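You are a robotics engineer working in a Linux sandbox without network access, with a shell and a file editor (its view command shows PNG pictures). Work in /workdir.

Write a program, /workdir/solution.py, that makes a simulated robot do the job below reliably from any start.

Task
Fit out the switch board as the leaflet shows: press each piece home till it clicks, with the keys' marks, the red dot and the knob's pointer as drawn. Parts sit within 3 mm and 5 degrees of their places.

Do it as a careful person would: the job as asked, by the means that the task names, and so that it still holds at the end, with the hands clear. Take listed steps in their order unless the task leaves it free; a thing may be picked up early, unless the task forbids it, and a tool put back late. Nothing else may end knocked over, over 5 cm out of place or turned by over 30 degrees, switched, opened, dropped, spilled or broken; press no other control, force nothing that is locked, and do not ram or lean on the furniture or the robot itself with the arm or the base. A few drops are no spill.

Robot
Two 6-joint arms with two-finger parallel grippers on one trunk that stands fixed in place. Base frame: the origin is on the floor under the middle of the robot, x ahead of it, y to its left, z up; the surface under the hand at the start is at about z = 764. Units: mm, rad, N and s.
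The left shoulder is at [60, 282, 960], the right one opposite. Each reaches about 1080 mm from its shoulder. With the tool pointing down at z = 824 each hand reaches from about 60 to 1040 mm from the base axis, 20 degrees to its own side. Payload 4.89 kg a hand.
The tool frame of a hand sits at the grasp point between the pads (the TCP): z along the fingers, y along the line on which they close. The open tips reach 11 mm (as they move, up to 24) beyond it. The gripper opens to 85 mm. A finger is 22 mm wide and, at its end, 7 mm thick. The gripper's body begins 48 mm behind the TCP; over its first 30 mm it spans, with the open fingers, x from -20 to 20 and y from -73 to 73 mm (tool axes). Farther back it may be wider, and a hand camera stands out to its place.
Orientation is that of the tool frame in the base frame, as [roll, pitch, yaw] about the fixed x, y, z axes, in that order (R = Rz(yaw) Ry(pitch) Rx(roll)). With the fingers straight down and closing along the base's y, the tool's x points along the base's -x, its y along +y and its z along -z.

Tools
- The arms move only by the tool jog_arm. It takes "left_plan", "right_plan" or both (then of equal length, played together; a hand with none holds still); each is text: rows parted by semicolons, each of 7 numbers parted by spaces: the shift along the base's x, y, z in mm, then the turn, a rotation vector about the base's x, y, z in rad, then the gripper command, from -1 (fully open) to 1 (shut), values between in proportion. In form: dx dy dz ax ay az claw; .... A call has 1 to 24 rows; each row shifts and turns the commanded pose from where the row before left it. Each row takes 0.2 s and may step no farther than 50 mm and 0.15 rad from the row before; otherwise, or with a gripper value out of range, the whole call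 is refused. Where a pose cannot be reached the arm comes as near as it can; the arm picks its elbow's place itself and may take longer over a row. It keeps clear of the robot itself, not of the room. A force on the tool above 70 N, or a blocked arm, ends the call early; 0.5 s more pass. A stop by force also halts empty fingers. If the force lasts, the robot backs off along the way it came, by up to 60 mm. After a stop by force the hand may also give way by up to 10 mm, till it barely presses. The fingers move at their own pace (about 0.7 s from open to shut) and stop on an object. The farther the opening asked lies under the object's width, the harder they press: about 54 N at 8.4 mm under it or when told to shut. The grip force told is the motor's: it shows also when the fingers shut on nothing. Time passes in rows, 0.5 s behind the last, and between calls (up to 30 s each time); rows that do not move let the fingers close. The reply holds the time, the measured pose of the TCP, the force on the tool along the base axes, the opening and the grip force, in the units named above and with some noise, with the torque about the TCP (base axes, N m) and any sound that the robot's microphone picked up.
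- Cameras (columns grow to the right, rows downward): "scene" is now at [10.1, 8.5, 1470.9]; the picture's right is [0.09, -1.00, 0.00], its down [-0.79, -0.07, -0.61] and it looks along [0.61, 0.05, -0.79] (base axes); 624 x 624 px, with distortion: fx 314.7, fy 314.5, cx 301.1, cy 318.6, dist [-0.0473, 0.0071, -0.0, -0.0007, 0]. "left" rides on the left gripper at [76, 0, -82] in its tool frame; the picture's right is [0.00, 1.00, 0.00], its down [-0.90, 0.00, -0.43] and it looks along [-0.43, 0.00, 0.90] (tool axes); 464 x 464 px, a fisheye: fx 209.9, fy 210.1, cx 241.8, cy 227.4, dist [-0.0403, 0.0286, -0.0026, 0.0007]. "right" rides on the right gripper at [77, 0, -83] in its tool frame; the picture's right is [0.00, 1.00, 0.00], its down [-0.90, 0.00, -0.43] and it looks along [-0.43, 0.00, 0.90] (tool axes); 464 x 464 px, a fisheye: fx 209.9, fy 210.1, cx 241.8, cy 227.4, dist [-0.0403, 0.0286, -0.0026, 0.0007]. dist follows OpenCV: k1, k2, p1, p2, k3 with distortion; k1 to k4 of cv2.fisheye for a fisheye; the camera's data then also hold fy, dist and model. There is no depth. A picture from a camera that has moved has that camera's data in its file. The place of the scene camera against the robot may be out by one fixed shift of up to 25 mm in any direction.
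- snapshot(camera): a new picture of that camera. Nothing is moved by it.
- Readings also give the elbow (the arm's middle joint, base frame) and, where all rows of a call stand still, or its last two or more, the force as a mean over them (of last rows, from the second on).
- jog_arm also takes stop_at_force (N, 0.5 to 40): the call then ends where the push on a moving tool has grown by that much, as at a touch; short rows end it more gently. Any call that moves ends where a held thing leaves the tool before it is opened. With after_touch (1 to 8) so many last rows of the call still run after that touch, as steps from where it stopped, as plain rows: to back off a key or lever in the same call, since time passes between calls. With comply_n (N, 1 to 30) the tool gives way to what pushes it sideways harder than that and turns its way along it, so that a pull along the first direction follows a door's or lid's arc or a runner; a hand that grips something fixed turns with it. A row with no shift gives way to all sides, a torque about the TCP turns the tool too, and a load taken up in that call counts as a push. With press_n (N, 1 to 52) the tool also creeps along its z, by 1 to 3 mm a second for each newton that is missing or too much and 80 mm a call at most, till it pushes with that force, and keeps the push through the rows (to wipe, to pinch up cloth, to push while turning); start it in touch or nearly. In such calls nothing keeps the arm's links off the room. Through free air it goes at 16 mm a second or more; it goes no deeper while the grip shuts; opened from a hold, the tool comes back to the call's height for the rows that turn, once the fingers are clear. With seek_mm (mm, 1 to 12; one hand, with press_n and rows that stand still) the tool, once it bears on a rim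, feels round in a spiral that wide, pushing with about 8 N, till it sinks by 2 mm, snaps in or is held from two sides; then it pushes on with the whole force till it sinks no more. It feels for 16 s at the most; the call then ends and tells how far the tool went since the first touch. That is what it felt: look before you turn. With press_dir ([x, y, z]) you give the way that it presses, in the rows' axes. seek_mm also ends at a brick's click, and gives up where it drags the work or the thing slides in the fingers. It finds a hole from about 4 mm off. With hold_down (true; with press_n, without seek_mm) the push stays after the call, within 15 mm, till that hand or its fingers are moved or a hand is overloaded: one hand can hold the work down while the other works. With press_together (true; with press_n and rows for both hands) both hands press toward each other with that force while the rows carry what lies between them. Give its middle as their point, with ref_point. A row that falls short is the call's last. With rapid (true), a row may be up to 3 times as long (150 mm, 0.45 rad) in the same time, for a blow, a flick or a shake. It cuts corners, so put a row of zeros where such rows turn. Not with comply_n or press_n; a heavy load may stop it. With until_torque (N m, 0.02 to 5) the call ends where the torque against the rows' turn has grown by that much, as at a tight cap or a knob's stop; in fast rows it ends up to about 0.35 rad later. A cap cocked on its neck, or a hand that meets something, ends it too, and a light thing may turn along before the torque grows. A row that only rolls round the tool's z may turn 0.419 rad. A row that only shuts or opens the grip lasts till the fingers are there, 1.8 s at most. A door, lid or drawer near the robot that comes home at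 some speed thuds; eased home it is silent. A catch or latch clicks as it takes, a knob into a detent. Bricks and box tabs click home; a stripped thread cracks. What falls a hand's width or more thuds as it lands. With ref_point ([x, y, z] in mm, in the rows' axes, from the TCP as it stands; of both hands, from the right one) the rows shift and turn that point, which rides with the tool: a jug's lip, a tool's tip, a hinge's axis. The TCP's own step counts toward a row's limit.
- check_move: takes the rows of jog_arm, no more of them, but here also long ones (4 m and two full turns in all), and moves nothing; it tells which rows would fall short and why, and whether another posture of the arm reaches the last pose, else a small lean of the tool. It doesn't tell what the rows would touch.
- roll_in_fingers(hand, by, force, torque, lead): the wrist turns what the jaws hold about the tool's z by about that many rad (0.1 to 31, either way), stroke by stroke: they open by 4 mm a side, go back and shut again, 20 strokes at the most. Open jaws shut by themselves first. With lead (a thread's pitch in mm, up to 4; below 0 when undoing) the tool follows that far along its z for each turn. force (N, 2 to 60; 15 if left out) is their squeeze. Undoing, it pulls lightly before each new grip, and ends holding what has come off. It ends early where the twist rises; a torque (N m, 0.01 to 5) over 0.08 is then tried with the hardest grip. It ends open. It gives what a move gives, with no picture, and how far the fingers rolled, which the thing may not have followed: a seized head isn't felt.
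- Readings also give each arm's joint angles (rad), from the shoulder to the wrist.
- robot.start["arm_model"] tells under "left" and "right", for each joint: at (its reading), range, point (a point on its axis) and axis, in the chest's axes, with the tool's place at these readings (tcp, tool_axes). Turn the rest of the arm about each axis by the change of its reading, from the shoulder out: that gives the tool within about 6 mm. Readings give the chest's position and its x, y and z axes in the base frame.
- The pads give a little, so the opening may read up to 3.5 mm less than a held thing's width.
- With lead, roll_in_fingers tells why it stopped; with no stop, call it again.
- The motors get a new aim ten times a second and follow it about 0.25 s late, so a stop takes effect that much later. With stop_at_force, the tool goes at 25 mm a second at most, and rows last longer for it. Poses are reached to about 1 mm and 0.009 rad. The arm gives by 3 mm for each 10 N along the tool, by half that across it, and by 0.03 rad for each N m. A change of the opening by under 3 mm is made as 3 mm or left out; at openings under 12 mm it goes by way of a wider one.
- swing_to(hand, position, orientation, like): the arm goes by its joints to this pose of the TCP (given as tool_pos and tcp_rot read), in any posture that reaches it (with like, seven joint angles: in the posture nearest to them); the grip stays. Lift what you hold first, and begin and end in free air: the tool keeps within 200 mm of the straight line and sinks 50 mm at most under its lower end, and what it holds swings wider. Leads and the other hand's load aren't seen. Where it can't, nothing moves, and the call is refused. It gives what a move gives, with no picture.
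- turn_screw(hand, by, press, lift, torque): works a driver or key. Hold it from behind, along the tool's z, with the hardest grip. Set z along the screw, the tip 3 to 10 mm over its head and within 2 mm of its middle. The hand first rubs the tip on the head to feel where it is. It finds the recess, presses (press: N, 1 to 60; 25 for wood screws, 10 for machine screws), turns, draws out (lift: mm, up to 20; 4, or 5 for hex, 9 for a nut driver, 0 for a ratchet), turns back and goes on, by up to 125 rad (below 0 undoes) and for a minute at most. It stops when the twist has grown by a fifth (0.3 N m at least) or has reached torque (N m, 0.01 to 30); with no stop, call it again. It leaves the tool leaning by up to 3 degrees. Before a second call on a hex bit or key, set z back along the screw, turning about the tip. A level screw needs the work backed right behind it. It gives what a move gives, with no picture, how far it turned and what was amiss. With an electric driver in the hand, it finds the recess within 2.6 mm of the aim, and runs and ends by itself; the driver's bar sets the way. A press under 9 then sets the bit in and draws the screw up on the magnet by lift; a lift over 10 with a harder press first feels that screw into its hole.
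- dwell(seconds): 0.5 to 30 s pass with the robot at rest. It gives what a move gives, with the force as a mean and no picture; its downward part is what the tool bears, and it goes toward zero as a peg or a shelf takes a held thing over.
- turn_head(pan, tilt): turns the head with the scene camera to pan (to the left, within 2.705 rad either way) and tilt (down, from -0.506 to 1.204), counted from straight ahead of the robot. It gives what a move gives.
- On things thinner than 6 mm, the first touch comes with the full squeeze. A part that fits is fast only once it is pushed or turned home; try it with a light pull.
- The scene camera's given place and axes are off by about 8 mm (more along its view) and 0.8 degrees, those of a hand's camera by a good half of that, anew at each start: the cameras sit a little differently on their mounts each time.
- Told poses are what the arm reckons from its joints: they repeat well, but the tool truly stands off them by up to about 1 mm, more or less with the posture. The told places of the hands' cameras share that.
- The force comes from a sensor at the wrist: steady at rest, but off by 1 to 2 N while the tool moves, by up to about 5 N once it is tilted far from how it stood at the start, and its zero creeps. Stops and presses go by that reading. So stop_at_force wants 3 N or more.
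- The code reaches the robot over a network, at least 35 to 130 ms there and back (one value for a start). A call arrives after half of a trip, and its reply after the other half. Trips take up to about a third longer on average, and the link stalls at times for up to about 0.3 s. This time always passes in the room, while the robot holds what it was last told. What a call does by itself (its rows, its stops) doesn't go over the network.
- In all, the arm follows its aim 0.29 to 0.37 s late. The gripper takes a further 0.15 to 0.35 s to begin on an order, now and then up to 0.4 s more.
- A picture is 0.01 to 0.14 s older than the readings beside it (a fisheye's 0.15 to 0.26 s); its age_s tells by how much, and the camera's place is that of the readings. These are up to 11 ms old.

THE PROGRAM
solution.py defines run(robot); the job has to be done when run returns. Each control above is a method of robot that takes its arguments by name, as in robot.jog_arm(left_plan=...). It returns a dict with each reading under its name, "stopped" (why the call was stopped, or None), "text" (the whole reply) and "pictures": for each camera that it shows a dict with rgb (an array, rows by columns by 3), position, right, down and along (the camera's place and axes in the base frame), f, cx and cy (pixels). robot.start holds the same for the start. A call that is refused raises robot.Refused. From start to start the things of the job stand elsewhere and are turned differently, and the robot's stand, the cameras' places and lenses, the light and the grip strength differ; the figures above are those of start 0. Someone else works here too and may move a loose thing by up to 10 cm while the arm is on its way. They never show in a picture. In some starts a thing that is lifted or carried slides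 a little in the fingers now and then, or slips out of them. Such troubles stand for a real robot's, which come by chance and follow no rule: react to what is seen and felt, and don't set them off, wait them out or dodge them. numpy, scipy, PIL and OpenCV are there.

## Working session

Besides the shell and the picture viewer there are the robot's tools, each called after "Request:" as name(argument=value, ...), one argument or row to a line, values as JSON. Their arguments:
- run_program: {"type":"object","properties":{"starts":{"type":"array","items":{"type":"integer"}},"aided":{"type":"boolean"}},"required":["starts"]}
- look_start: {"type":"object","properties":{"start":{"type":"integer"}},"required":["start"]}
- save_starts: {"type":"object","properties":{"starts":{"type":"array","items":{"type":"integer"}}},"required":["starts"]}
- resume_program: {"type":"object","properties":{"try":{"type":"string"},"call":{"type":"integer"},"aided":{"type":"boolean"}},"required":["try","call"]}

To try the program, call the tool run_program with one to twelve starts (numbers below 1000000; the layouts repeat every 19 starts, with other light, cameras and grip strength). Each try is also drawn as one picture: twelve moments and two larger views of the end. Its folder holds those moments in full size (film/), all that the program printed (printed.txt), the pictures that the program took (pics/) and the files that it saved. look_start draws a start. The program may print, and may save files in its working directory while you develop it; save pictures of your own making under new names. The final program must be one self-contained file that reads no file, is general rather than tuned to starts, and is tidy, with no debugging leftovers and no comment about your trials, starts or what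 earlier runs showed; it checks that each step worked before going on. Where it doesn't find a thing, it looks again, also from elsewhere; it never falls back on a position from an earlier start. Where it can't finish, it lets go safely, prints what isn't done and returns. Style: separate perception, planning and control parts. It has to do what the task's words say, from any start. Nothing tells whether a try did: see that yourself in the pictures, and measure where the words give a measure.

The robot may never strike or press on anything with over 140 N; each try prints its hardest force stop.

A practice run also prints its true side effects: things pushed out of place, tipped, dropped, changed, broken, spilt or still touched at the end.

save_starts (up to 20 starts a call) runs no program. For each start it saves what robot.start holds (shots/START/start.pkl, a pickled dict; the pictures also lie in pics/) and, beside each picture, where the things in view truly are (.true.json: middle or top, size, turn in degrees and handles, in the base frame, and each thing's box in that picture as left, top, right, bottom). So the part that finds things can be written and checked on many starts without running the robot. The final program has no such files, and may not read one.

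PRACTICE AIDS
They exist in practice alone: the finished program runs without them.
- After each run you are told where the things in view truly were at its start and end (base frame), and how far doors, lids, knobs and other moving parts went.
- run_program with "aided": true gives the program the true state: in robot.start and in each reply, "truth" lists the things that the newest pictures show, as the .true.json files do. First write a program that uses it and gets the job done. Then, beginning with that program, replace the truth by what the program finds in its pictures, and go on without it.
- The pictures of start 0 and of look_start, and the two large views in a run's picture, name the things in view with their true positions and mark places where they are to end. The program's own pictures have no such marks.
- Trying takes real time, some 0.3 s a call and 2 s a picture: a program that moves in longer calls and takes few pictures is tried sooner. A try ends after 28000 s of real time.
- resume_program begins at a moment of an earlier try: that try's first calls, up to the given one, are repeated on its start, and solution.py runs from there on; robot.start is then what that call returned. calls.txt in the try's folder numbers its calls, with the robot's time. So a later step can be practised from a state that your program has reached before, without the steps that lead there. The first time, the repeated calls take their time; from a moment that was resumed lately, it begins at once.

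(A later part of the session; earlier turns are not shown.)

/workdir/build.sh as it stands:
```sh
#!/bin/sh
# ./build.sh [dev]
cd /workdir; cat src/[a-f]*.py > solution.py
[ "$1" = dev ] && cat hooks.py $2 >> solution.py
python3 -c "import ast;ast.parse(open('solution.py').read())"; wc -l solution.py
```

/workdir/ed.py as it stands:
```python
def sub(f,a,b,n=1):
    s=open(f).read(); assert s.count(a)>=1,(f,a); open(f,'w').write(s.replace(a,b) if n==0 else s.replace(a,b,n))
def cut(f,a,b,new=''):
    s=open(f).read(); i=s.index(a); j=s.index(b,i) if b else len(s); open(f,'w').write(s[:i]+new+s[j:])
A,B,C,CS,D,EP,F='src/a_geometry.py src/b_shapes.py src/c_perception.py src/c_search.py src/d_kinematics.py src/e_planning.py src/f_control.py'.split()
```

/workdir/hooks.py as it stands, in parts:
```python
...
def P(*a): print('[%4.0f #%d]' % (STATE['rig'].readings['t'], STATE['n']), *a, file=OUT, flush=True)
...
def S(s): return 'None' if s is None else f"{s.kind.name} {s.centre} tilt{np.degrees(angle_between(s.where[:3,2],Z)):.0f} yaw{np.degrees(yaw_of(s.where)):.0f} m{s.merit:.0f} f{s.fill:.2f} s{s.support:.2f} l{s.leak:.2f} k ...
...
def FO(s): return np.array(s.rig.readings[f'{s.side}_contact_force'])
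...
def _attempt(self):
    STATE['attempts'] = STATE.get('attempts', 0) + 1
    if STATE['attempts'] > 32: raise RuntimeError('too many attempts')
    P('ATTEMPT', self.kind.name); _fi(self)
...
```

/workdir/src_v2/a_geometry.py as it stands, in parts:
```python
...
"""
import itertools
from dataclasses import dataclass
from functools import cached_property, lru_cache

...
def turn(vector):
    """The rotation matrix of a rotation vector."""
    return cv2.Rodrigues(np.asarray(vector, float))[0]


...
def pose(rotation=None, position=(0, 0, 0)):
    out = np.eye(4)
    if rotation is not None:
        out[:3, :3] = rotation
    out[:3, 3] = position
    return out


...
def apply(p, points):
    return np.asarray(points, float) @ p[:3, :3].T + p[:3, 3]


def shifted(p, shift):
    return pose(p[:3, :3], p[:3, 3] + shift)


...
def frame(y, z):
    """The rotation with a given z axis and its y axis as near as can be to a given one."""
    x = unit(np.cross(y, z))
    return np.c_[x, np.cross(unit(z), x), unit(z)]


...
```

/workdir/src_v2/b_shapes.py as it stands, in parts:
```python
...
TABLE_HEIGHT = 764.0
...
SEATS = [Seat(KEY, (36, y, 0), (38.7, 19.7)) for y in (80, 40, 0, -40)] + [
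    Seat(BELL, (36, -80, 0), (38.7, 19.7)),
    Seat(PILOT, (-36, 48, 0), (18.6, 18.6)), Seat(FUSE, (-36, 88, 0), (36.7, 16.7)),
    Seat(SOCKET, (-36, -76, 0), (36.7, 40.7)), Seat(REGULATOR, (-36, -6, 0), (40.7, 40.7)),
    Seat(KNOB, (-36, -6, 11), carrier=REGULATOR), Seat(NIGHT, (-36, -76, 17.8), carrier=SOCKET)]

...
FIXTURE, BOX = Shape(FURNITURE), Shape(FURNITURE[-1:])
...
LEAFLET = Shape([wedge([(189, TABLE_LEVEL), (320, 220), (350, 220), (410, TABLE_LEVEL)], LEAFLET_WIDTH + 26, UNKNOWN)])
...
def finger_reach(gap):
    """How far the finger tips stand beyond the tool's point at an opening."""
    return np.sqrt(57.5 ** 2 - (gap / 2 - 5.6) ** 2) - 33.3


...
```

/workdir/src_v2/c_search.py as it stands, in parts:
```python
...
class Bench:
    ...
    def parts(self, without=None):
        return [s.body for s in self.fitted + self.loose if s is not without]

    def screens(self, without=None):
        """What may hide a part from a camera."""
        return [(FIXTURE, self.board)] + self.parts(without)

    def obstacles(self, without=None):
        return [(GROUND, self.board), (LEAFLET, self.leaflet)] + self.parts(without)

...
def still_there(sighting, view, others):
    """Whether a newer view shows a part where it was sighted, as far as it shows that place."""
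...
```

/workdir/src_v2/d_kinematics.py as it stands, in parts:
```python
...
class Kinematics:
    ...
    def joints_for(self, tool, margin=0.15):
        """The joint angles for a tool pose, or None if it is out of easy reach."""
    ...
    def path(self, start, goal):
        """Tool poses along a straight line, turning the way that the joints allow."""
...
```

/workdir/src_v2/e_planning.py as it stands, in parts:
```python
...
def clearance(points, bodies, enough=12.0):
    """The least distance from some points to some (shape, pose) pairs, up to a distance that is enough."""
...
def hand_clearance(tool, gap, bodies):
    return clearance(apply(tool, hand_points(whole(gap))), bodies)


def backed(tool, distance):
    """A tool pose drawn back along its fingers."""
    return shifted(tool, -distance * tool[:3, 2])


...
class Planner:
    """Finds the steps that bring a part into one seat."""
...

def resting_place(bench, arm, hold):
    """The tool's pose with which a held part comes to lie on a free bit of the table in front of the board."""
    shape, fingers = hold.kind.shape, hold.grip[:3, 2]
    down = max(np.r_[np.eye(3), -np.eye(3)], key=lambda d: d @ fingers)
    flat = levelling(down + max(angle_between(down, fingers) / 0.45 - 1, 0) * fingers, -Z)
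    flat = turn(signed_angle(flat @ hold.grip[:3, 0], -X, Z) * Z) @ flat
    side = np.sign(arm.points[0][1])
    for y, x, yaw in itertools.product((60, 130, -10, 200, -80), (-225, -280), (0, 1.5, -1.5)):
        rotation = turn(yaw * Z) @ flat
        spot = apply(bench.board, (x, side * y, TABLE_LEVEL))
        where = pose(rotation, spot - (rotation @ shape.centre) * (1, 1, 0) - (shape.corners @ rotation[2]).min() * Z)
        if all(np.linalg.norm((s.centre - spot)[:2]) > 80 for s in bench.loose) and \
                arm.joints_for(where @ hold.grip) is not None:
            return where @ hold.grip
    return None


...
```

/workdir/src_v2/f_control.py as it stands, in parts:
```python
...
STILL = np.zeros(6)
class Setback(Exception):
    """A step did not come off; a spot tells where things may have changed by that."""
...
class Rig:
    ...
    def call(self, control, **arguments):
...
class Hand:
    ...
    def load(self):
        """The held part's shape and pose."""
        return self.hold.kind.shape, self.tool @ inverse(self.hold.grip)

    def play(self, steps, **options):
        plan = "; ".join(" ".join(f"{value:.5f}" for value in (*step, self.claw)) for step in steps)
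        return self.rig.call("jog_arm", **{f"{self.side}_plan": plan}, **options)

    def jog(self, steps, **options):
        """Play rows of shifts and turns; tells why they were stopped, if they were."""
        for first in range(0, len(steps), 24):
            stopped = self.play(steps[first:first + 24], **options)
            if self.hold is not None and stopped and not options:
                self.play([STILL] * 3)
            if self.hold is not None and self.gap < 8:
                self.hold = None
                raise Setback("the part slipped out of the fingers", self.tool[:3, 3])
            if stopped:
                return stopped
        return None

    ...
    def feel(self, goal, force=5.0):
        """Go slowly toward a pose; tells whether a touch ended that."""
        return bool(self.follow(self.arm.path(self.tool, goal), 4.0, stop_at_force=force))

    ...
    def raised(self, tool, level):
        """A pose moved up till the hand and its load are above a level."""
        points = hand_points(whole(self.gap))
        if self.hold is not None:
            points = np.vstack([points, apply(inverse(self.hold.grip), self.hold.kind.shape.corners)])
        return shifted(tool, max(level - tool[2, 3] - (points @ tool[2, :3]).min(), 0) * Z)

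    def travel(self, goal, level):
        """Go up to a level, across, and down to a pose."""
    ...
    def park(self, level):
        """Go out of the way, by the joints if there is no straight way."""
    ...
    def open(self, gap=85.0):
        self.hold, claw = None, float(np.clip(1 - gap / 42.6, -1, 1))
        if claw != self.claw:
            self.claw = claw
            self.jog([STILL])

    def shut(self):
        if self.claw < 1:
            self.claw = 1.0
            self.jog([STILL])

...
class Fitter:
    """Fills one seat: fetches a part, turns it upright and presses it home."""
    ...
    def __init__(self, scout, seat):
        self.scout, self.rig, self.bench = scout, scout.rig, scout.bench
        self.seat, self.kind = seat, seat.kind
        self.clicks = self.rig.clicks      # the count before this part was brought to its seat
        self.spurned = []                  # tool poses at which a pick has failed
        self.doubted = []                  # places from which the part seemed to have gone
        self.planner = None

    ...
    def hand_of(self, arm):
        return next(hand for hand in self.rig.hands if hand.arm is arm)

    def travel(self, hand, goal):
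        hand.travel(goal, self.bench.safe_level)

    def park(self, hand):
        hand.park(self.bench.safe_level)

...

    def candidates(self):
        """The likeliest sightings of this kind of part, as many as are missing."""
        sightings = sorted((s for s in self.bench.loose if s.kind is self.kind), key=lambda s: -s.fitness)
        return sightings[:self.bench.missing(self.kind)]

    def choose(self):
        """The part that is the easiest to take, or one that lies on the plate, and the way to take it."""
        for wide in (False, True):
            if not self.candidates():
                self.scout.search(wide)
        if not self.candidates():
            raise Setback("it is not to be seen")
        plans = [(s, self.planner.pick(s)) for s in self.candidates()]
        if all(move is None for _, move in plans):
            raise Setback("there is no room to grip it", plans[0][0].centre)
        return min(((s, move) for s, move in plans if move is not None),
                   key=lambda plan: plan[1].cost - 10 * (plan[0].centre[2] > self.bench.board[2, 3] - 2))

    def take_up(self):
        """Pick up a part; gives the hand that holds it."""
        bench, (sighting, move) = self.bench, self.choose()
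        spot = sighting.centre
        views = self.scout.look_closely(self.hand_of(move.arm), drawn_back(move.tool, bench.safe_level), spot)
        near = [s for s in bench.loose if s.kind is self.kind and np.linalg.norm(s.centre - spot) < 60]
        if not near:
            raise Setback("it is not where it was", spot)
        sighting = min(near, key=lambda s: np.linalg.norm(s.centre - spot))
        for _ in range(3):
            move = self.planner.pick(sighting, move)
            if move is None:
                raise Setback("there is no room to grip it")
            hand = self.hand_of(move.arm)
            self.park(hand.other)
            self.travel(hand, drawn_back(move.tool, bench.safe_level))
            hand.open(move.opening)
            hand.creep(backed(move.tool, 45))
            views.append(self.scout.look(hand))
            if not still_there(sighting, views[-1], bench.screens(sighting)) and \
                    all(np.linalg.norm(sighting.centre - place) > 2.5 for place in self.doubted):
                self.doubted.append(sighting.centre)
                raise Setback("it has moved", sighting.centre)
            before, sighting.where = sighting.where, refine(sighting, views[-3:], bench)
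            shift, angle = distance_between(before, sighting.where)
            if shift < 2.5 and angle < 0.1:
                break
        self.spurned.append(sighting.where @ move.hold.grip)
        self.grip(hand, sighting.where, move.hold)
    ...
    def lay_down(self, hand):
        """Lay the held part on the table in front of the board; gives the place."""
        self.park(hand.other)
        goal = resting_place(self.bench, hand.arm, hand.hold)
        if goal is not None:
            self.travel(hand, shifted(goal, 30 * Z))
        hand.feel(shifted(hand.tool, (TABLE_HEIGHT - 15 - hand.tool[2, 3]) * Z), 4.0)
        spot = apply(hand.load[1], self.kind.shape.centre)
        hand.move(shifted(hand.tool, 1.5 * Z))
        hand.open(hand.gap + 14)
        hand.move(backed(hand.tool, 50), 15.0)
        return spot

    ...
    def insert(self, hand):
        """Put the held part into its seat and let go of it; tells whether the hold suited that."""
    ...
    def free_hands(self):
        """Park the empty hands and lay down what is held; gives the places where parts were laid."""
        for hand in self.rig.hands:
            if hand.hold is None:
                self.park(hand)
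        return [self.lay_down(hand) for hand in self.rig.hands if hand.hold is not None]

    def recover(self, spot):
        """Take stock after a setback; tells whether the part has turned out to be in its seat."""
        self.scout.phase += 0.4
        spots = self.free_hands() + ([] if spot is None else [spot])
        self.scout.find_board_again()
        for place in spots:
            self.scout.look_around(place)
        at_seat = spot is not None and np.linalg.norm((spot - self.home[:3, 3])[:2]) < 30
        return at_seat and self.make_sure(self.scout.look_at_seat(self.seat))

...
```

```bash
cd /workdir && cat > /tmp/e.py <<'E'
import sys; sys.path.insert(0,'/workdir')
from ed import *
sub(B,"(-36, -76, 17.8)","(-36, -76, 17.4)")
sub(EP,'''def resting_place(bench, arm, hold):''','''def way_out(bench, arms, sighting):
    """For a part that is hemmed in: an arm, the pose of its shut finger tips on the part, the shift that frees it."""
    skin = apply(sighting.where, sighting.kind.shape.skin)
    top = skin[skin[:, 2] > skin[:, 2].max() - 2].mean(0)
    walls = [(BOX, bench.board), (LEAFLET, bench.leaflet)] + bench.parts(sighting)

    def room(way):
        return sum(clearance(skin + far * way + 3 * Z, walls, far / 2) for far in (12, 25, 40)) - 2 * way[0]

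    ways = sorted((turn(k * np.pi / 6 * Z) @ X for k in range(12)), key=room, reverse=True)
    for way, lean, yaw, arm in itertools.product(ways[:4], (0.1, 0.3), np.arange(4) * np.pi / 2, arms):
        tool = backed(pose(frame(turn(yaw * Z) @ way, -Z - lean * way), top), finger_reach(0))
        ends = [shifted(tool, shift) for shift in (-4 * Z, 40 * way - 4 * Z, 90 * Z)]
        if all(arm.joints_for(end) is not None and hand_clearance(end, 0, bench.obstacles(sighting)) > 1.5
               for end in ends):
            return arm, tool, 40 * way
    return None


def resting_place(bench, arm, hold):''')
sub(F,'''            if self.hold is not None and stopped and not options:
                self.play([STILL] * 3)
            if self.hold is not None and self.gap < 8:
                self.hold = None
                raise Setback("the part slipped out of the fingers", self.tool[:3, 3])
            if stopped:
''','''            if stopped and "left the tool" in stopped:
                self.rig.call("dwell", seconds=1.0)
            for hand in self.rig.hands:
                if hand.hold is not None and hand.gap < 8:
                    hand.hold = None
                    raise Setback("the part slipped out of the fingers", hand.tool[:3, 3])
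            if stopped:
''')
sub(F,'''        self.doubted = []                  # places from which the part seemed to have gone
''','''        self.doubts = []                   # places at which a second look was called for
''')
sub(F,'''    def candidates(self):''','''    def second_doubt(self, sighting):
        """Note a doubt about a part; tells whether there has been one at the same place before."""
        self.doubts.append(sighting.centre)
        return any(np.linalg.norm(sighting.centre - place) < 2.5 for place in self.doubts[:-1])

    def candidates(self):''')
sub(F,'''            if not still_there(sighting, views[-1], bench.screens(sighting)) and \\
                    all(np.linalg.norm(sighting.centre - place) > 2.5 for place in self.doubted):
                self.doubted.append(sighting.centre)
''','''            if not still_there(sighting, views[-1], bench.screens(sighting)) and not self.second_doubt(sighting):
''')
sub(F,'''        if all(move is None for _, move in plans):
            raise Setback("there is no room to grip it", plans[0][0].centre)
''','''        if all(move is None for _, move in plans):
            hemmed_in = plans[0][0]
            if self.second_doubt(hemmed_in):
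                self.drag_clear(hemmed_in)
            raise Setback("there is no room to grip it", hemmed_in.centre)
''')
sub(F,'''    def take_up(self):''','''    def drag_clear(self, sighting):
        """Rest the shut finger tips on a part and draw it away from what hems it in."""
        plan = way_out(self.bench, self.planner.arms, sighting)
        if plan is not None:
            arm, tool, shift = plan
            hand = self.hand_of(arm)
            self.park(hand.other)
            self.park(hand)
            hand.shut()
            self.travel(hand, shifted(tool, 12 * Z))
            if hand.feel(shifted(tool, -8 * Z), 4.0):
                hand.jog([np.r_[shift / 12, 0, 0, 0]] * 12, press_n=6, press_dir=[0, 0, -1], comply_n=12)

    def take_up(self):''')
sub(F,'''        self.park(hand.other)
        goal = resting_place(self.bench, hand.arm, hand.hold)
        if goal is not None:
            self.travel(hand, shifted(goal, 30 * Z))
        hand.feel(shifted(hand.tool, (TABLE_HEIGHT - 15 - hand.tool[2, 3]) * Z), 4.0)
        spot = apply(hand.load[1], self.kind.shape.centre)
''','''        goal = resting_place(self.bench, hand.arm, hand.hold)
        with suppress(Setback):
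            self.park(hand.other)
            self.travel(hand, hand.raised(hand.tool if goal is None else goal, self.bench.safe_level))
        if hand.hold is None:
            return hand.tool[:3, 3]
        hand.feel(shifted(hand.tool, (TABLE_HEIGHT - 15 - hand.tool[2, 3]) * Z), 4.0)
        spot = apply(hand.load[1], self.kind.shape.centre)
''')
sub(F,'''        self.free_hands()
        return setback
''','''        with suppress(Setback):
            self.free_hands()
        return setback
''')
sub(A,"import itertools\n","import itertools\nfrom contextlib import suppress\n")
E
python3 /tmp/e.py; cat > hook_drag.py <<'E'
_pick=Planner.pick; DR=set()
def pick(self,s,p=None):
    if self.seat in (SEATS[0],SEATS[1],SEATS[5],SEATS[6],SEATS[9],SEATS[10]) and self.seat not in DR: return None
    return _pick(self,s,p)
Planner.pick=pick
_dc=Fitter.drag_clear
def dc(self,s):
    P('DRAG',S(s),way_out(self.bench,self.planner.arms,s)[1:]); _dc(self,s); DR.add(self.seat); P('dragged',[ (h.tool[:3,3],FO(h)) for h in self.rig.hands])
Fitter.drag_clear=dc
E
cat > hook_drop.py <<'E'
# drop parts on purpose, once each, at different moments
DONE=set()
def drop(hand,key):
    if key not in DONE:
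        DONE.add(key); P('DROP',key); hold=hand.hold; hand.open(hand.gap+15); hand.shut(); hand.hold=hold; hand.jog([STILL]*2)
_ch=Fitter.check_hold
def ch(self,hand,views):
    i=SEATS.index(self.seat); over=hand.tool[0,3]>self.bench.board[0,3]-100
    if over==((i+int(abs(self.bench.board[0,3]))//50)%2==0): drop(hand,i)
    _ch(self,hand,views)
Fitter.check_hold=ch
E
sed -i "s/STATE\['attempts'\] > 32/STATE['attempts'] > 45/" hooks.py; ./build.sh dev hook_drag.py
```

```text
2482 solution.py
```

Request:
run_program(
  starts=[63],
  aided=true,
)

```text
start 63: the program ran to its end; ended at 1451 s after 746 calls; force stops 0; side effects: none; picture: runs/015_start63/film.png
truly, at the start (base frame, mm): piano switch middle [828.0, 270.0, 784.0], turned 152.0 degrees; piano switch middle [809.0, -65.0, 784.0], turned 100.0 degrees; piano switch middle [847.0, 133.0, 784.0], turned 139.0 degrees; piano switch middle [518.0, 250.0, 781.0], turned -162.0 degrees; bell push middle [509.0, 187.0, 776.0], turned 175.0 degrees; china fuse middle [469.0, 77.0, 775.0], turned 149.0 degrees; pilot lamp middle [588.0, 210.0, 790.0], turned -90.0 degrees; fan regulator middle [835.0, -325.0, 791.0], turned -6.0 degrees; two-pin socket middle [570.0, -170.0, 788.0], turned -61.0 degrees; fan knob middle [679.0, -241.0, 781.0], turned 82.0 degrees; night lamp middle [821.0, -233.0, 784.0], turned -4.0 degrees; switch board middle [693.0, -30.0, 792.0], turned -90.0 degrees; blue cloth middle [850.0, 445.0, 776.0], its own corners [[805.0, 493.0, 767.0], [801.0, 484.0, 773.0], [785.0, 474.0, 773.0], [803.0, 492.0, 785.0]], 29% lying open; switch parts board middle [693.0, -30.0, 776.0], turned -90.0 degrees
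truly, at the end (base frame, mm): piano switch middle [729.0, 11.0, 813.0], turned -90.0 degrees; piano switch middle [729.0, -69.0, 813.0], turned -90.0 degrees; piano switch middle [729.0, 51.0, 813.0], turned -89.0 degrees; piano switch middle [729.0, -29.0, 813.0], turned -90.0 degrees; bell push middle [729.0, -109.0, 813.0], turned -90.0 degrees; china fuse middle [657.0, 59.0, 815.0], turned 91.0 degrees; pilot lamp middle [657.0, 19.0, 814.0], turned -171.0 degrees; fan regulator middle [657.0, -35.0, 815.0], turned -90.0 degrees; two-pin socket middle [657.0, -105.0, 813.0], turned -90.0 degrees; fan knob middle [657.0, -35.0, 832.0], turned -90.0 degrees; night lamp middle [657.0, -105.0, 844.0], turned 90.0 degrees; right tool box catch middle [688.0, -677.0, 896.0], turned to 0.0 degrees (shut 0.0, open 100.0); yellow t-shirt middle [412.0, -800.0, 786.0], its own corners (two of the hem, then the upper outer ends) [[361.0, -823.0, 767.0], [416.0, -794.0, 766.0], [444.0, -862.0, 765.0], [368.0, -685.0, 765.0]], the middle of its top edge [457.0, -765.0, 766.0], 22% lying open; clear screwdriver middle [633.0, 753.0, 770.0], turned -87.0 degrees; rubber mallet middle [710.0, -500.0, 793.0], turned 6.0 degrees
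truly, parts that move: right tool box catch turns from 0 (shut) to 100 (open) degrees: 0 at the start, 0 to 0 on the way, 0 at the end; spray bottle trigger turns from 0 (shut) to 20 (open) degrees: -0 at the start, -0 to -0 on the way, -0 at the end; left tool box catch turns from 0 (shut) to 100 (open) degrees: 0 at the start, 0 to 0 on the way, 0 at the end
```

```bash
cd /workdir && cat build.sh && ls src runs && grep -n -i "drag" runs/015_start63/trace.txt | head -30; wc -l src/*; cat hook_drop.py
```

```text
#!/bin/sh
# ./build.sh [dev]
cd /workdir; cat src/[a-f]*.py > solution.py
[ "$1" = dev ] && cat hooks.py $2 >> solution.py
python3 -c "import ast;ast.parse(open('solution.py').read())"; wc -l solution.py
runs:
002_start1
003_start1
004_start1
005_start0
006_start1
007_start19
007_start21
007_start22
007_start23
007_start26
007_start27
007_start30
007_start32
007_start35
007_start36
008_start0
009_start0
010_start0
011_start19
011_start26
012_start38
012_start42
012_start45
012_start49
013_start39
013_start40
013_start41
013_start42
013_start43
013_start44
013_start46
013_start47
014_start44
014_start48
014_start50
014_start51
014_start52
014_start53
014_start54
014_start55
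014_start56
014_start57
015_start63

src:
a_geometry.py
b_shapes.py
c_perception.py
c_search.py
d_kinematics.py
e_planning.py
f_control.py
22:[ 103 #65] DRAG piano switch [827.4 270.2 784.1] tilt90 yaw-119 m1859 f1.69 s0.72 l0.00 k0.00 ERR[-0.6  0.2  0.1] t0 y0 (array([[ -0. ,  -1. ,   0.1, 829.2],
28:[ 124 #71] dragged [(array([789.5, 268.1, 810.2]), array([-0.4, -0.5,  0. ])), (array([ 430.1, -440.6,  999.9]), array([ 0.3, -0.2,  0.3]))]
76:[ 254 #141] DRAG piano switch [827.7 268.8 783.7] tilt81 yaw-119 m2063 f1.61 s0.81 l0.00 k0.00 ERR[-0.3  0.8 -0.3] t1 y0 (array([[ -0. ,  -1. ,   0.1, 828.6],
82:[ 274 #147] dragged [(array([789.6, 269.1, 811. ]), array([-0.1, -0.6,  0. ])), (array([ 430.1, -438.9, 1000.4]), array([-0.6,  0.1,  0.8]))]
239:[ 704 #370] DRAG pilot lamp [587.9 210.8 790. ] tilt0 yaw-2 m596 f1.29 s0.70 l0.01 k0.00 ERR[-0.1  0.8 -0. ] t0 y0 (array([[ -0. ,  -1. ,   0.1, 585.6],
245:[ 724 #376] dragged [(array([546.6, 210.8, 820.8]), array([-0.1, -0.3,  0.8])), (array([ 430.6, -440. ,  999.9]), array([ 0.2, -0.5,  0. ]))]
307:[ 911 #476] DRAG china fuse [468.3  77.4 775. ] tilt90 yaw59 m1628 f1.32 s0.76 l0.04 k0.13 ERR[-0.7  0.4  0. ] t0 y0 (array([[ -0. ,  -1. ,   0.1, 466.2],
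313:[ 932 #483] dragged [(array([426.9,  77.8, 810. ]), array([2.3, 1.5, 6.6])), (array([ 429.9, -439. ,  999.8]), array([ 0.3,  0.1, -0.4]))]
412:[1190 #617] DRAG fan knob [ 678.7 -240.4  780.7] tilt4 yaw172 m747 f1.25 s0.68 l0.01 k0.23 ERR[-0.3  0.6 -0.3] t4 y0 (array([[  -0. ,   -1. ,    0.1,  674.7],
418:[1212 #623] dragged [(array([ 635.4, -240.2,  809. ]), array([0.2, 0.8, 0.6])), (array([ 430.4, -440. ,  999. ]), array([0.1, 0.8, 0.1]))]
455:[1316 #680] DRAG night lamp [ 821.  -232.3  783.9] tilt90 yaw-14 m1677 f1.63 s0.63 l0.00 k0.00 ERR[-0.  -0.3 -0.1] t2 y0 (array([[  -0. ,   -1. ,    0.1,  820.4],
461:[1336 #686] dragged [(array([429.7, 441.2, 999.8]), array([-0.9,  0.7,  0.9])), (array([ 780.7, -235.5,  820. ]), array([ 0.1,  0.6, -0.7]))]
   243 src/a_geometry.py
   169 src/b_shapes.py
   384 src/c_perception.py
   394 src/c_search.py
    94 src/d_kinematics.py
   432 src/e_planning.py
   660 src/f_control.py
  2376 total
# drop parts on purpose, once each, at different moments
DONE=set()
def drop(hand,key):
    if key not in DONE:
        DONE.add(key); P('DROP',key); hold=hand.hold; hand.open(hand.gap+15); hand.shut(); hand.hold=hold; hand.jog([STILL]*2)
_ch=Fitter.check_hold
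def ch(self,hand,views):
    i=SEATS.index(self.seat); over=hand.tool[0,3]>self.bench.board[0,3]-100
    if over==((i+int(abs(self.bench.board[0,3]))//50)%2==0): drop(hand,i)
    _ch(self,hand,views)
Fitter.check_hold=ch
```

```bash
cd /workdir && cat src/a_geometry.py src/b_shapes.py
```

```text
"""Fit out the switch board as its leaflet shows.

The file has five parts: geometry, the shapes of the things, perception,
planning and control.  Lengths are in mm, angles in rad, forces in N.  A pose
is a 4 x 4 matrix in the robot's base frame unless its name says otherwise.
"""
import itertools
from contextlib import suppress
from dataclasses import dataclass
from functools import cached_property, lru_cache

import cv2
import numpy as np
from scipy import ndimage
from scipy.optimize import least_squares
from scipy.spatial import ConvexHull
from scipy.spatial.transform import Rotation

# =============================================================================
# Geometry
# =============================================================================

X, Y, Z = np.eye(3)


def unit(v):
    v = np.asarray(v, float)
    return v / np.maximum(np.linalg.norm(v, axis=-1, keepdims=True), 1e-12)


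def turn(vector):
    """The rotation matrix of a rotation vector."""
    return cv2.Rodrigues(np.asarray(vector, float))[0]


def turn_vector(matrix):
    return Rotation.from_matrix(matrix).as_rotvec()


def pose(rotation=None, position=(0, 0, 0)):
    out = np.eye(4)
    if rotation is not None:
        out[:3, :3] = rotation
    out[:3, 3] = position
    return out


def inverse(p):
    return pose(p[:3, :3].T, -p[:3, :3].T @ p[:3, 3])


def apply(p, points):
    return np.asarray(points, float) @ p[:3, :3].T + p[:3, 3]


def shifted(p, shift):
    return pose(p[:3, :3], p[:3, 3] + shift)


def nudged(p, step):
    """A pose shifted by step[:3] and turned about its own origin by step[3:]."""
    return pose(turn(step[3:]) @ p[:3, :3], p[:3, 3] + step[:3])


def offset_between(a, b):
    """The step that nudges pose a onto pose b."""
    return np.r_[b[:3, 3] - a[:3, 3], turn_vector(b[:3, :3] @ a[:3, :3].T)]


def distance_between(a, b):
    """How far two poses lie apart, and the angle between them."""
    step = offset_between(a, b)
    return np.linalg.norm(step[:3]), np.linalg.norm(step[3:])


def frame(y, z):
    """The rotation with a given z axis and its y axis as near as can be to a given one."""
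    x = unit(np.cross(y, z))
    return np.c_[x, np.cross(unit(z), x), unit(z)]


def wrap(angle):
    return (angle + np.pi) % (2 * np.pi) - np.pi


def angle_between(a, b):
    return float(np.arccos(np.clip(unit(a) @ unit(b), -1, 1)))


def levelling(direction, onto=Z):
    """The shortest rotation that brings a direction onto another."""
    axis = np.cross(unit(direction), onto)
    if np.linalg.norm(axis) < 1e-6:
        axis = np.cross(onto, X if abs(onto[0]) < 0.9 else Y)
    return turn(unit(axis) * angle_between(direction, onto))


def triangle_points(a, b, c, spacing):
    """Evenly spread points on a triangle."""
    area = np.linalg.norm(np.cross(b - a, c - a)) / 2
    count = max(1, int(round(area / spacing ** 2)))
    k = np.arange(count)
    s, t = np.sqrt((k + 0.5) / count), (k * 0.618034 + 0.5) % 1
    return a + s[:, None] * ((b - a) * (1 - t[:, None]) + (c - a) * t[:, None]), area / count


class Solid:
    """The convex hull of some points, rounded off by a radius, in one colour."""

    def __init__(self, points, colour, radius=0.0):
        self.points = np.asarray(points, float)
        self.colour, self.radius = colour, radius
        self.hull = ConvexHull(self.points)
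        self.planes = np.unique(self.hull.equations.round(5) + 0.0, axis=0)
        self.planes[:, 3] -= radius
        self.rim = None

    def edge_samples(self, spacing):
        """Rows of point, direction and the normals of the two faces that meet there."""
        hull, rows = self.hull, []
        for a, neighbours in enumerate(hull.neighbors):
            for corner, b in enumerate(neighbours):
                na, nb = hull.equations[a, :3], hull.equations[b, :3]
                if a < b and na @ nb < 0.99995:
                    p, q = self.points[np.delete(hull.simplices[a], corner)]
                    length = np.linalg.norm(q - p)
                    count = max(1, int(round(length / spacing))) if length > 0.5 else 0
                    rows += [[p + (k + 0.5) / count * (q - p), (q - p) / length, na, nb] for k in range(count)]
        return np.array(rows)

    def surface_samples(self, spacing):
        """Points on the faces, their normals and the area that each stands for."""
        points, normals, areas = [], [], []
        for simplex, plane in zip(self.hull.simplices, self.hull.equations):
            spread, area = triangle_points(*self.points[simplex], spacing)
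            points.append(spread + self.radius * plane[:3])
            normals.append(np.tile(plane[:3], (len(spread), 1)))
            areas.append(np.full(len(spread), area))
        return np.vstack(points), np.vstack(normals), np.concatenate(areas)


def box(xs, ys, zs, colour, radius=0.0):
    """A box; each extent is a (low, high) pair or a width about zero."""
    spans = [(-s / 2, s / 2) if np.isscalar(s) else s for s in (xs, ys, zs)]
    spans = [(low + radius, high - radius) for low, high in spans]
    return Solid(list(itertools.product(*spans)), colour, radius)


def lathe(profile, colour, centre=(0, 0), sides=20):
    """A convex round body about z, from (radius, z) pairs."""
    angles = np.arange(sides) * 2 * np.pi / sides
    grow = 2 / (1 + np.cos(np.pi / sides))
    return Solid([(centre[0] + grow * r * np.cos(a), centre[1] + grow * r * np.sin(a), z)
                  for r, z in profile for a in angles], colour)


class Shape:
    """A rigid union of solids, with samples of its edges and its surface."""

    def __init__(self, solids, spacing=2.0):
        self.solids, self.spacing = solids, spacing
        self.planes = np.vstack([s.planes for s in solids]).astype(np.float32)
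        self.first_plane = np.cumsum([0] + [len(s.planes) for s in solids[:-1]])
        self.colours = np.array([s.colour for s in solids])
        corners = np.vstack([s.points + s.radius * d for s in solids for d in np.r_[np.eye(3), -np.eye(3)]])
        self.corners = corners[ConvexHull(corners).vertices]
        self.centre = (corners.min(0) + corners.max(0)) / 2
        self.reach = np.linalg.norm(corners - self.centre, axis=1).max()

    @cached_property
    def edges(self):
        """Edge samples, the solid that each belongs to and its rounding."""
        edges = [s.edge_samples(self.spacing) for s in self.solids]
        owner = np.concatenate([np.full(len(e), i) for i, e in enumerate(edges)])
        return np.vstack(edges), owner, np.array([s.radius for s in self.solids])[owner]

    @cached_property
    def surface(self):
        """Points on the outer surface, their normals, areas and solids."""
        faces = [s.surface_samples(self.spacing) for s in self.solids]
        owner = np.concatenate([np.full(len(f[0]), i) for i, f in enumerate(faces)])
        points, normals, areas = (np.concatenate([f[k] for f in faces]) for k in range(3))
        outer = self.depth_inside(points + 0.03 * normals) < 0
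        return points[outer], normals[outer], areas[outer], owner[outer]

    @cached_property
    def skin(self):
        """Points on the faces and the edges."""
        samples, _, radius = self.edges
        return np.vstack([self.surface[0], samples[:, 0] + radius[:, None] * unit(samples[:, 2] + samples[:, 3])])

    def depth_inside(self, points):
        """How deep points lie in the shape; negative outside."""
        outside = points @ self.planes[:, :3].T + self.planes[:, 3]
        return -np.maximum.reduceat(outside, self.first_plane, axis=1).min(axis=1)

    def crossings(self, points, eye, margin):
        """Where the line from each point (0) to the eye (1) enters and leaves each solid."""
        normals = self.planes[:, :3].T
        start = points.astype(np.float32) @ normals + (self.planes[:, 3] - np.float32(margin))
        slope = (eye - points).astype(np.float32) @ normals
        slope[np.abs(slope) < 1e-6] = 1e-6
        at = -start / slope
        return (np.maximum.reduceat(np.where(slope < 0, at, -9), self.first_plane, axis=1),
                np.minimum.reduceat(np.where(slope > 0, at, 1), self.first_plane, axis=1))

    def hides(self, points, eye, owner=None, margin=-0.15):
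        """Whether the shape stands between each point and the eye."""
        enter, leave = self.crossings(points, eye, margin)
        hit = np.maximum(enter, 0) < leave
        if owner is not None:
            hit[np.arange(len(points)), owner] = False
        return hit.any(axis=1)

    def colour_along(self, points, eye):
        """The colour that the eye sees toward each point, or -1 where it looks past the shape."""
        enter, leave = self.crossings(points, eye, 0.0)
        nearness = np.where(enter < leave, leave, -np.inf)
        return np.where(np.isfinite(nearness.max(1)), self.colours[nearness.argmax(1)], -1)

    def visible_edges(self, eye):
        """Edge samples seen from an eye: points, outward normals across the line of sight, outline flags."""
        samples, owner, radius = self.edges
        points, along, na, nb = samples.transpose(1, 0, 2)
        sight = unit(eye - points)
        facing_a, facing_b = (na * sight).sum(1), (nb * sight).sum(1)
        outline = (facing_a > 0) != (facing_b > 0)
        crease = (np.minimum(facing_a, facing_b) > 0.25) & ((na * nb).sum(1) < 0.5) & (radius < 1.6)
        index = np.flatnonzero((outline | crease) & (np.abs((along * sight).sum(1)) < 0.93))
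        middle = unit(na + nb)[index]
        out = unit(np.cross(along[index], sight[index]))
        out *= np.where((out * middle).sum(1) < 0, -1, 1)[:, None]
        points = points[index] + radius[index, None] * np.where(outline[index, None], out, middle)
        seen = ~self.hides(points, eye, owner[index])
        return points[seen], along[index][seen], out[seen], outline[index][seen]

    def visible_surface(self, eye):
        """Surface samples seen from an eye: points, colours and the area that each shows."""
        points, normals, areas, owner = self.surface
        facing = (normals * unit(eye - points)).sum(1)
        index = np.flatnonzero(facing > 0.05)
        index = index[~self.hides(points[index], eye, owner[index])]
        return points[index], self.colours[owner[index]], (areas * facing)[index]


# =============================================================================
# The things of the job
# =============================================================================

(WHITE, DARK, BLUE, CREAM, RED, CHROME, GREY, BRASS, GREEN, MINT,
 WOOD, WALNUT, CLOTH, PLATE, PIT) = range(15)
UNKNOWN = -1

# How each colour looks from deep shade to glare, and how much its two hue values scatter.
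PALETTE = {
    WHITE: (0.018, 0.024, [(60, 56, 48), (101, 97, 87), (166, 166, 157), (207, 208, 198), (280, 281, 277)]),
    DARK: (0.045, 0.05, [(4, 2, 1), (10, 6, 4), (20, 16, 12), (32, 31, 30), (100, 99, 97)]),
    BLUE: (0.12, 0.09, [(10, 16, 27), (21, 36, 62), (47, 82, 133), (85, 107, 146), (130, 147, 178)]),
    CREAM: (0.018, 0.028, [(47, 37, 23), (80, 69, 51), (147, 139, 115), (183, 175, 147),
                           (220, 211, 186), (290, 285, 270)]),
    RED: (0.17, 0.06, [(54, 11, 5), (87, 18, 13), (140, 35, 30), (163, 63, 59), (200, 125, 122)]),
    CHROME: (0.08, 0.09, [(33, 20, 7), (75, 58, 43), (105, 99, 92), (181, 173, 169)]),
    GREY: (0.018, 0.02, [(36, 33, 27), (85, 85, 81), (116, 120, 116), (151, 155, 153), (185, 189, 188)]),
    BRASS: (0.06, 0.18, [(46, 31, 6), (73, 59, 22), (144, 120, 58), (178, 160, 88)]),
    GREEN: (0.13, 0.055, [(17, 28, 10), (33, 73, 36), (55, 131, 71), (69, 140, 82), (105, 159, 116)]),
    MINT: (0.05, 0.03, [(50, 68, 43), (73, 112, 74), (120, 181, 126), (158, 211, 166)]),
    WOOD: (0.02, 0.035, [(42, 30, 19), (80, 61, 42), (120, 92, 64), (150, 119, 87)]),
    WALNUT: (0.036, 0.055, [(28, 16, 6), (51, 35, 22), (77, 56, 41), (122, 98, 81)]),
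    CLOTH: (0.011, 0.013, [(75, 64, 61), (121, 108, 105), (161, 149, 146), (235, 221, 219)]),
    PLATE: (0.009, 0.015, [(105, 99, 79), (163, 157, 131), (232, 226, 199), (262, 257, 232)]),
    PIT: (0.022, 0.04, [(30, 27, 18), (65, 60, 47), (151, 145, 121)])}
# The usual look of the large surfaces, and how well each tells the colour of the light.
MIDDLE_TONES = {WOOD: ((114, 87, 60), 0.3), WALNUT: ((88.5, 65, 48), 0.03), CLOTH: ((174.3, 160.7, 158.5), 1.0),
                PLATE: ((186, 179.3, 151.3), 0.6)}

# The board's frame lies in the middle of its cover plate: x toward the keys'
# row, y to the left.  Heights of the surfaces around it, in that frame:
TABLE_LEVEL, WOOD_LEVEL, TRAY_LEVEL = -48.0, -40.0, -34.0
TABLE_HEIGHT = 764.0


def wedge(section, width, colour):
    """A prism along y with a given (x, z) section."""
    return Solid([(x, y, z) for x, z in section for y in (-width / 2, width / 2)], colour)


def disc(radius, level, colour, centre):
    return lathe([(radius, level), (radius, level + 0.05)], colour, centre, 12)


def rocker_switch(colour, mark):
    return [box(38, 19, (-16, 0), DARK, 0.8), box(44, 24, (0, 11), colour, 0.8),
            wedge([(-17, 11), (-17, 12.2), (0, 13.2), (0, 11)], 17, colour),
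            wedge([(17, 11), (16.6, 17.8), (0, 13.2), (0, 11)], 17, colour), mark]


@dataclass(eq=False)
class Kind:
    """A sort of part.  Its frame sits on its seating face, turned as the leaflet shows it."""
    name: str
    shape: Shape
    symmetry: int            # how many turns about z look alike; 0 if all do
    depth: float = 16.0      # how far it goes from first touching its seat
    round: bool = False
    marks: int = 0           # how many of its solids, from the last, are marks on a face


KEY = Kind("piano switch", Shape(rocker_switch(WHITE, box((-14.2, -9.2), 11, (12.7, 12.75), RED))), 1, marks=1)
BELL = Kind("bell push", Shape(rocker_switch(BLUE, disc(5, 13, WHITE, (-9, 0)))), 1, marks=1)
FUSE = Kind("china fuse", Shape([
    box(36, 16, (-16, 0), CREAM, 0.3), box(44, 22, (0, 5.3), CREAM, 0.8), box(33.5, 13, (3, 21), CREAM, 2.5),
    box((18, 18.2), 8, (-13, -4), BRASS), box((-18.2, -18), 8, (-13, -4), BRASS)]), 2, marks=2)
PILOT = Kind("pilot lamp", Shape([
    lathe([(7.2, -16), (9, -13), (9, 0)], DARK), lathe([(12.3, 0), (12.3, 3.3)], CHROME),
    lathe([(10.5, 3), (10.5, 11), (8.8, 16), (5.1, 19.2), (1, 19.9)], RED)]), 0, round=True)
REGULATOR = Kind("fan regulator", Shape([
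    box(40, 40, (-16, 0), DARK, 0.5), box(46, 46, (0, 11), GREY, 0.5),
    box(5, 8, (11, 22), BRASS), disc(2.3, 11, RED, (17.8, 0))]), 1, marks=1)
SOCKET = Kind("two-pin socket", Shape([
    box(36, 40, (-16, 0), DARK, 0.5), box(46, 46, (0, 17), WHITE, 0.5),
    disc(2.8, 17, DARK, (0, 9.5)), disc(2.8, 17, DARK, (0, -9.5))]), 2, marks=2)
KNOB = Kind("fan knob", Shape([
    lathe([(13.1, 0), (11.9, 17.5)], DARK), box((0.5, 11.9), 3.5, (17.9, 17.95), WHITE)]), 1, 11.0, round=True, marks=1)
NIGHT = Kind("night lamp", Shape([
    box(24, 34, (0, 18), GREEN, 2), lathe([(7, 18), (11.3, 23), (13.3, 30), (11.3, 38), (6.5, 44)], MINT),
    *[lathe([(1, -15), (2.4, -12), (2.4, 0)], BRASS, (0, y), 10) for y in (-9.5, 9.5)]]), 2, 15.0)
KINDS = (KEY, BELL, PILOT, FUSE, SOCKET, REGULATOR, KNOB, NIGHT)


@dataclass(eq=False)
class Seat:
    """A place on the board, with the length and width of its opening."""
    kind: Kind
    position: tuple
    opening: tuple = None
    carrier: Kind = None


# In the order of the leaflet's steps.
SEATS = [Seat(KEY, (36, y, 0), (38.7, 19.7)) for y in (80, 40, 0, -40)] + [
    Seat(BELL, (36, -80, 0), (38.7, 19.7)),
    Seat(PILOT, (-36, 48, 0), (18.6, 18.6)), Seat(FUSE, (-36, 88, 0), (36.7, 16.7)),
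    Seat(SOCKET, (-36, -76, 0), (36.7, 40.7)), Seat(REGULATOR, (-36, -6, 0), (40.7, 40.7)),
    Seat(KNOB, (-36, -6, 11), carrier=REGULATOR), Seat(NIGHT, (-36, -76, 17.4), carrier=SOCKET)]


def opening_of(seat):
    (x, y, _), (length, width) = seat.position, seat.opening
    if seat.kind.symmetry == 0:
        return lathe([(length / 2, 0), (length / 2, 0.05)], PIT, (x, y))
    return box((x - length / 2, x + length / 2), (y - width / 2, y + width / 2), (0, 0.05), PIT)


COVER = Shape([box(146, 226, (-0.05, 0), PLATE)] + [opening_of(s) for s in SEATS if s.opening], 4.0)

# What the parts stand on and between, from the lowest to the highest.
FURNITURE = [box(330, 700, (TABLE_LEVEL, WOOD_LEVEL), WOOD),
             box((-127, 110), (160, 320), (WOOD_LEVEL, TRAY_LEVEL), WALNUT),
             box((-54, 16), (-320, -170), (WOOD_LEVEL, TRAY_LEVEL), WALNUT),
             box((60, 100), (-275, -215), (WOOD_LEVEL, -24), WALNUT),
             *[box(sorted((58 * i, 90 * i)), sorted((88 * j, 131 * j)), (WOOD_LEVEL, -28), WALNUT)
               for i in (-1, 1) for j in (-1, 1)],
             box(156, 236, (WOOD_LEVEL, -0.1), WALNUT)]

FIXTURE, BOX = Shape(FURNITURE), Shape(FURNITURE[-1:])
TABLE_TOP = box((-410, 370), 1000, (TABLE_LEVEL - 150, TABLE_LEVEL), CLOTH)
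GROUND = Shape([box(2000, 2000, (-200, TABLE_LEVEL), CLOTH), *FURNITURE])
# The leaflet leans on a stand behind the board.  Its shape has a margin all round.
LEAFLET_WIDTH = 420.0
LEAFLET = Shape([wedge([(189, TABLE_LEVEL), (320, 220), (350, 220), (410, TABLE_LEVEL)], LEAFLET_WIDTH + 26, UNKNOWN)])
# Beside the parts board lie tools and cloths, which the hands had better keep away from.
SIDELINES = Shape([box(700, ys, (TABLE_LEVEL, 25), CLOTH) for ys in ((-900, -400), (400, 900))])

CAMERA_IN_TOOL = np.array([76.0, 0.0, -82.0])


def finger_reach(gap):
    """How far the finger tips stand beyond the tool's point at an opening."""
    return np.sqrt(57.5 ** 2 - (gap / 2 - 5.6) ** 2) - 33.3


@lru_cache(maxsize=None)
def hand_shape(gap):
    """The gripper in its tool frame, at an opening in whole mm."""
    half, tip = gap / 2, finger_reach(gap)
    elbow = -87 + 14 * (1 - gap / 85)
    sections = [(11, [(half, tip), (half + 7, tip), (half + 12, tip - 8), (half + 14, tip - 38), (half, tip - 38)]),
                (14, [(half + 1, tip - 38), (half + 15, tip - 36), (half + 31, tip - 46), (half + 31, tip - 56),
                      (half + 2, tip - 50)]),
                (19.5, [(7, -76), (17, -83), (half + 14, tip - 47), (half + 8, tip - 38), (half + 1, tip - 43)]),
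                (14, [(half + 19, tip - 51), (half + 32, tip - 51), (69, elbow - 5), (38, elbow - 5)])]
    solids = [Solid([(x, side * y, z) for y, z in section for x in (-width, width)], DARK)
              for width, section in sections for side in (-1, 1)]
    palm = Solid([(i * x, j * y, z) for x, y, z in ((20, 28, -48), (22, 40, -72), (32, 40, -97))
                  for i in (-1, 1) for j in (-1, 1)], DARK)
    return Shape(solids + [palm], 4.0)


WRIST = Shape([lathe([(42, -280), (42, -95)], DARK, sides=10), box((30, 94), 48, (-116, -78), DARK),
               box((-58, -30), 60, (-122, -78), DARK)], 12.0)


@lru_cache(maxsize=None)
def hand_points(gap):
    """Points all over the gripper, its camera and the wrist, at an opening in whole mm."""
    gripper = hand_shape(gap)
    near = gripper.skin[:, 2] > finger_reach(gap) - 25
    return np.vstack([gripper.skin[near], gripper.skin[~near][::4], gripper.corners, WRIST.skin]).astype(np.float32)


def whole(gap):
    return int(round(np.clip(gap, 0, 85)))
```

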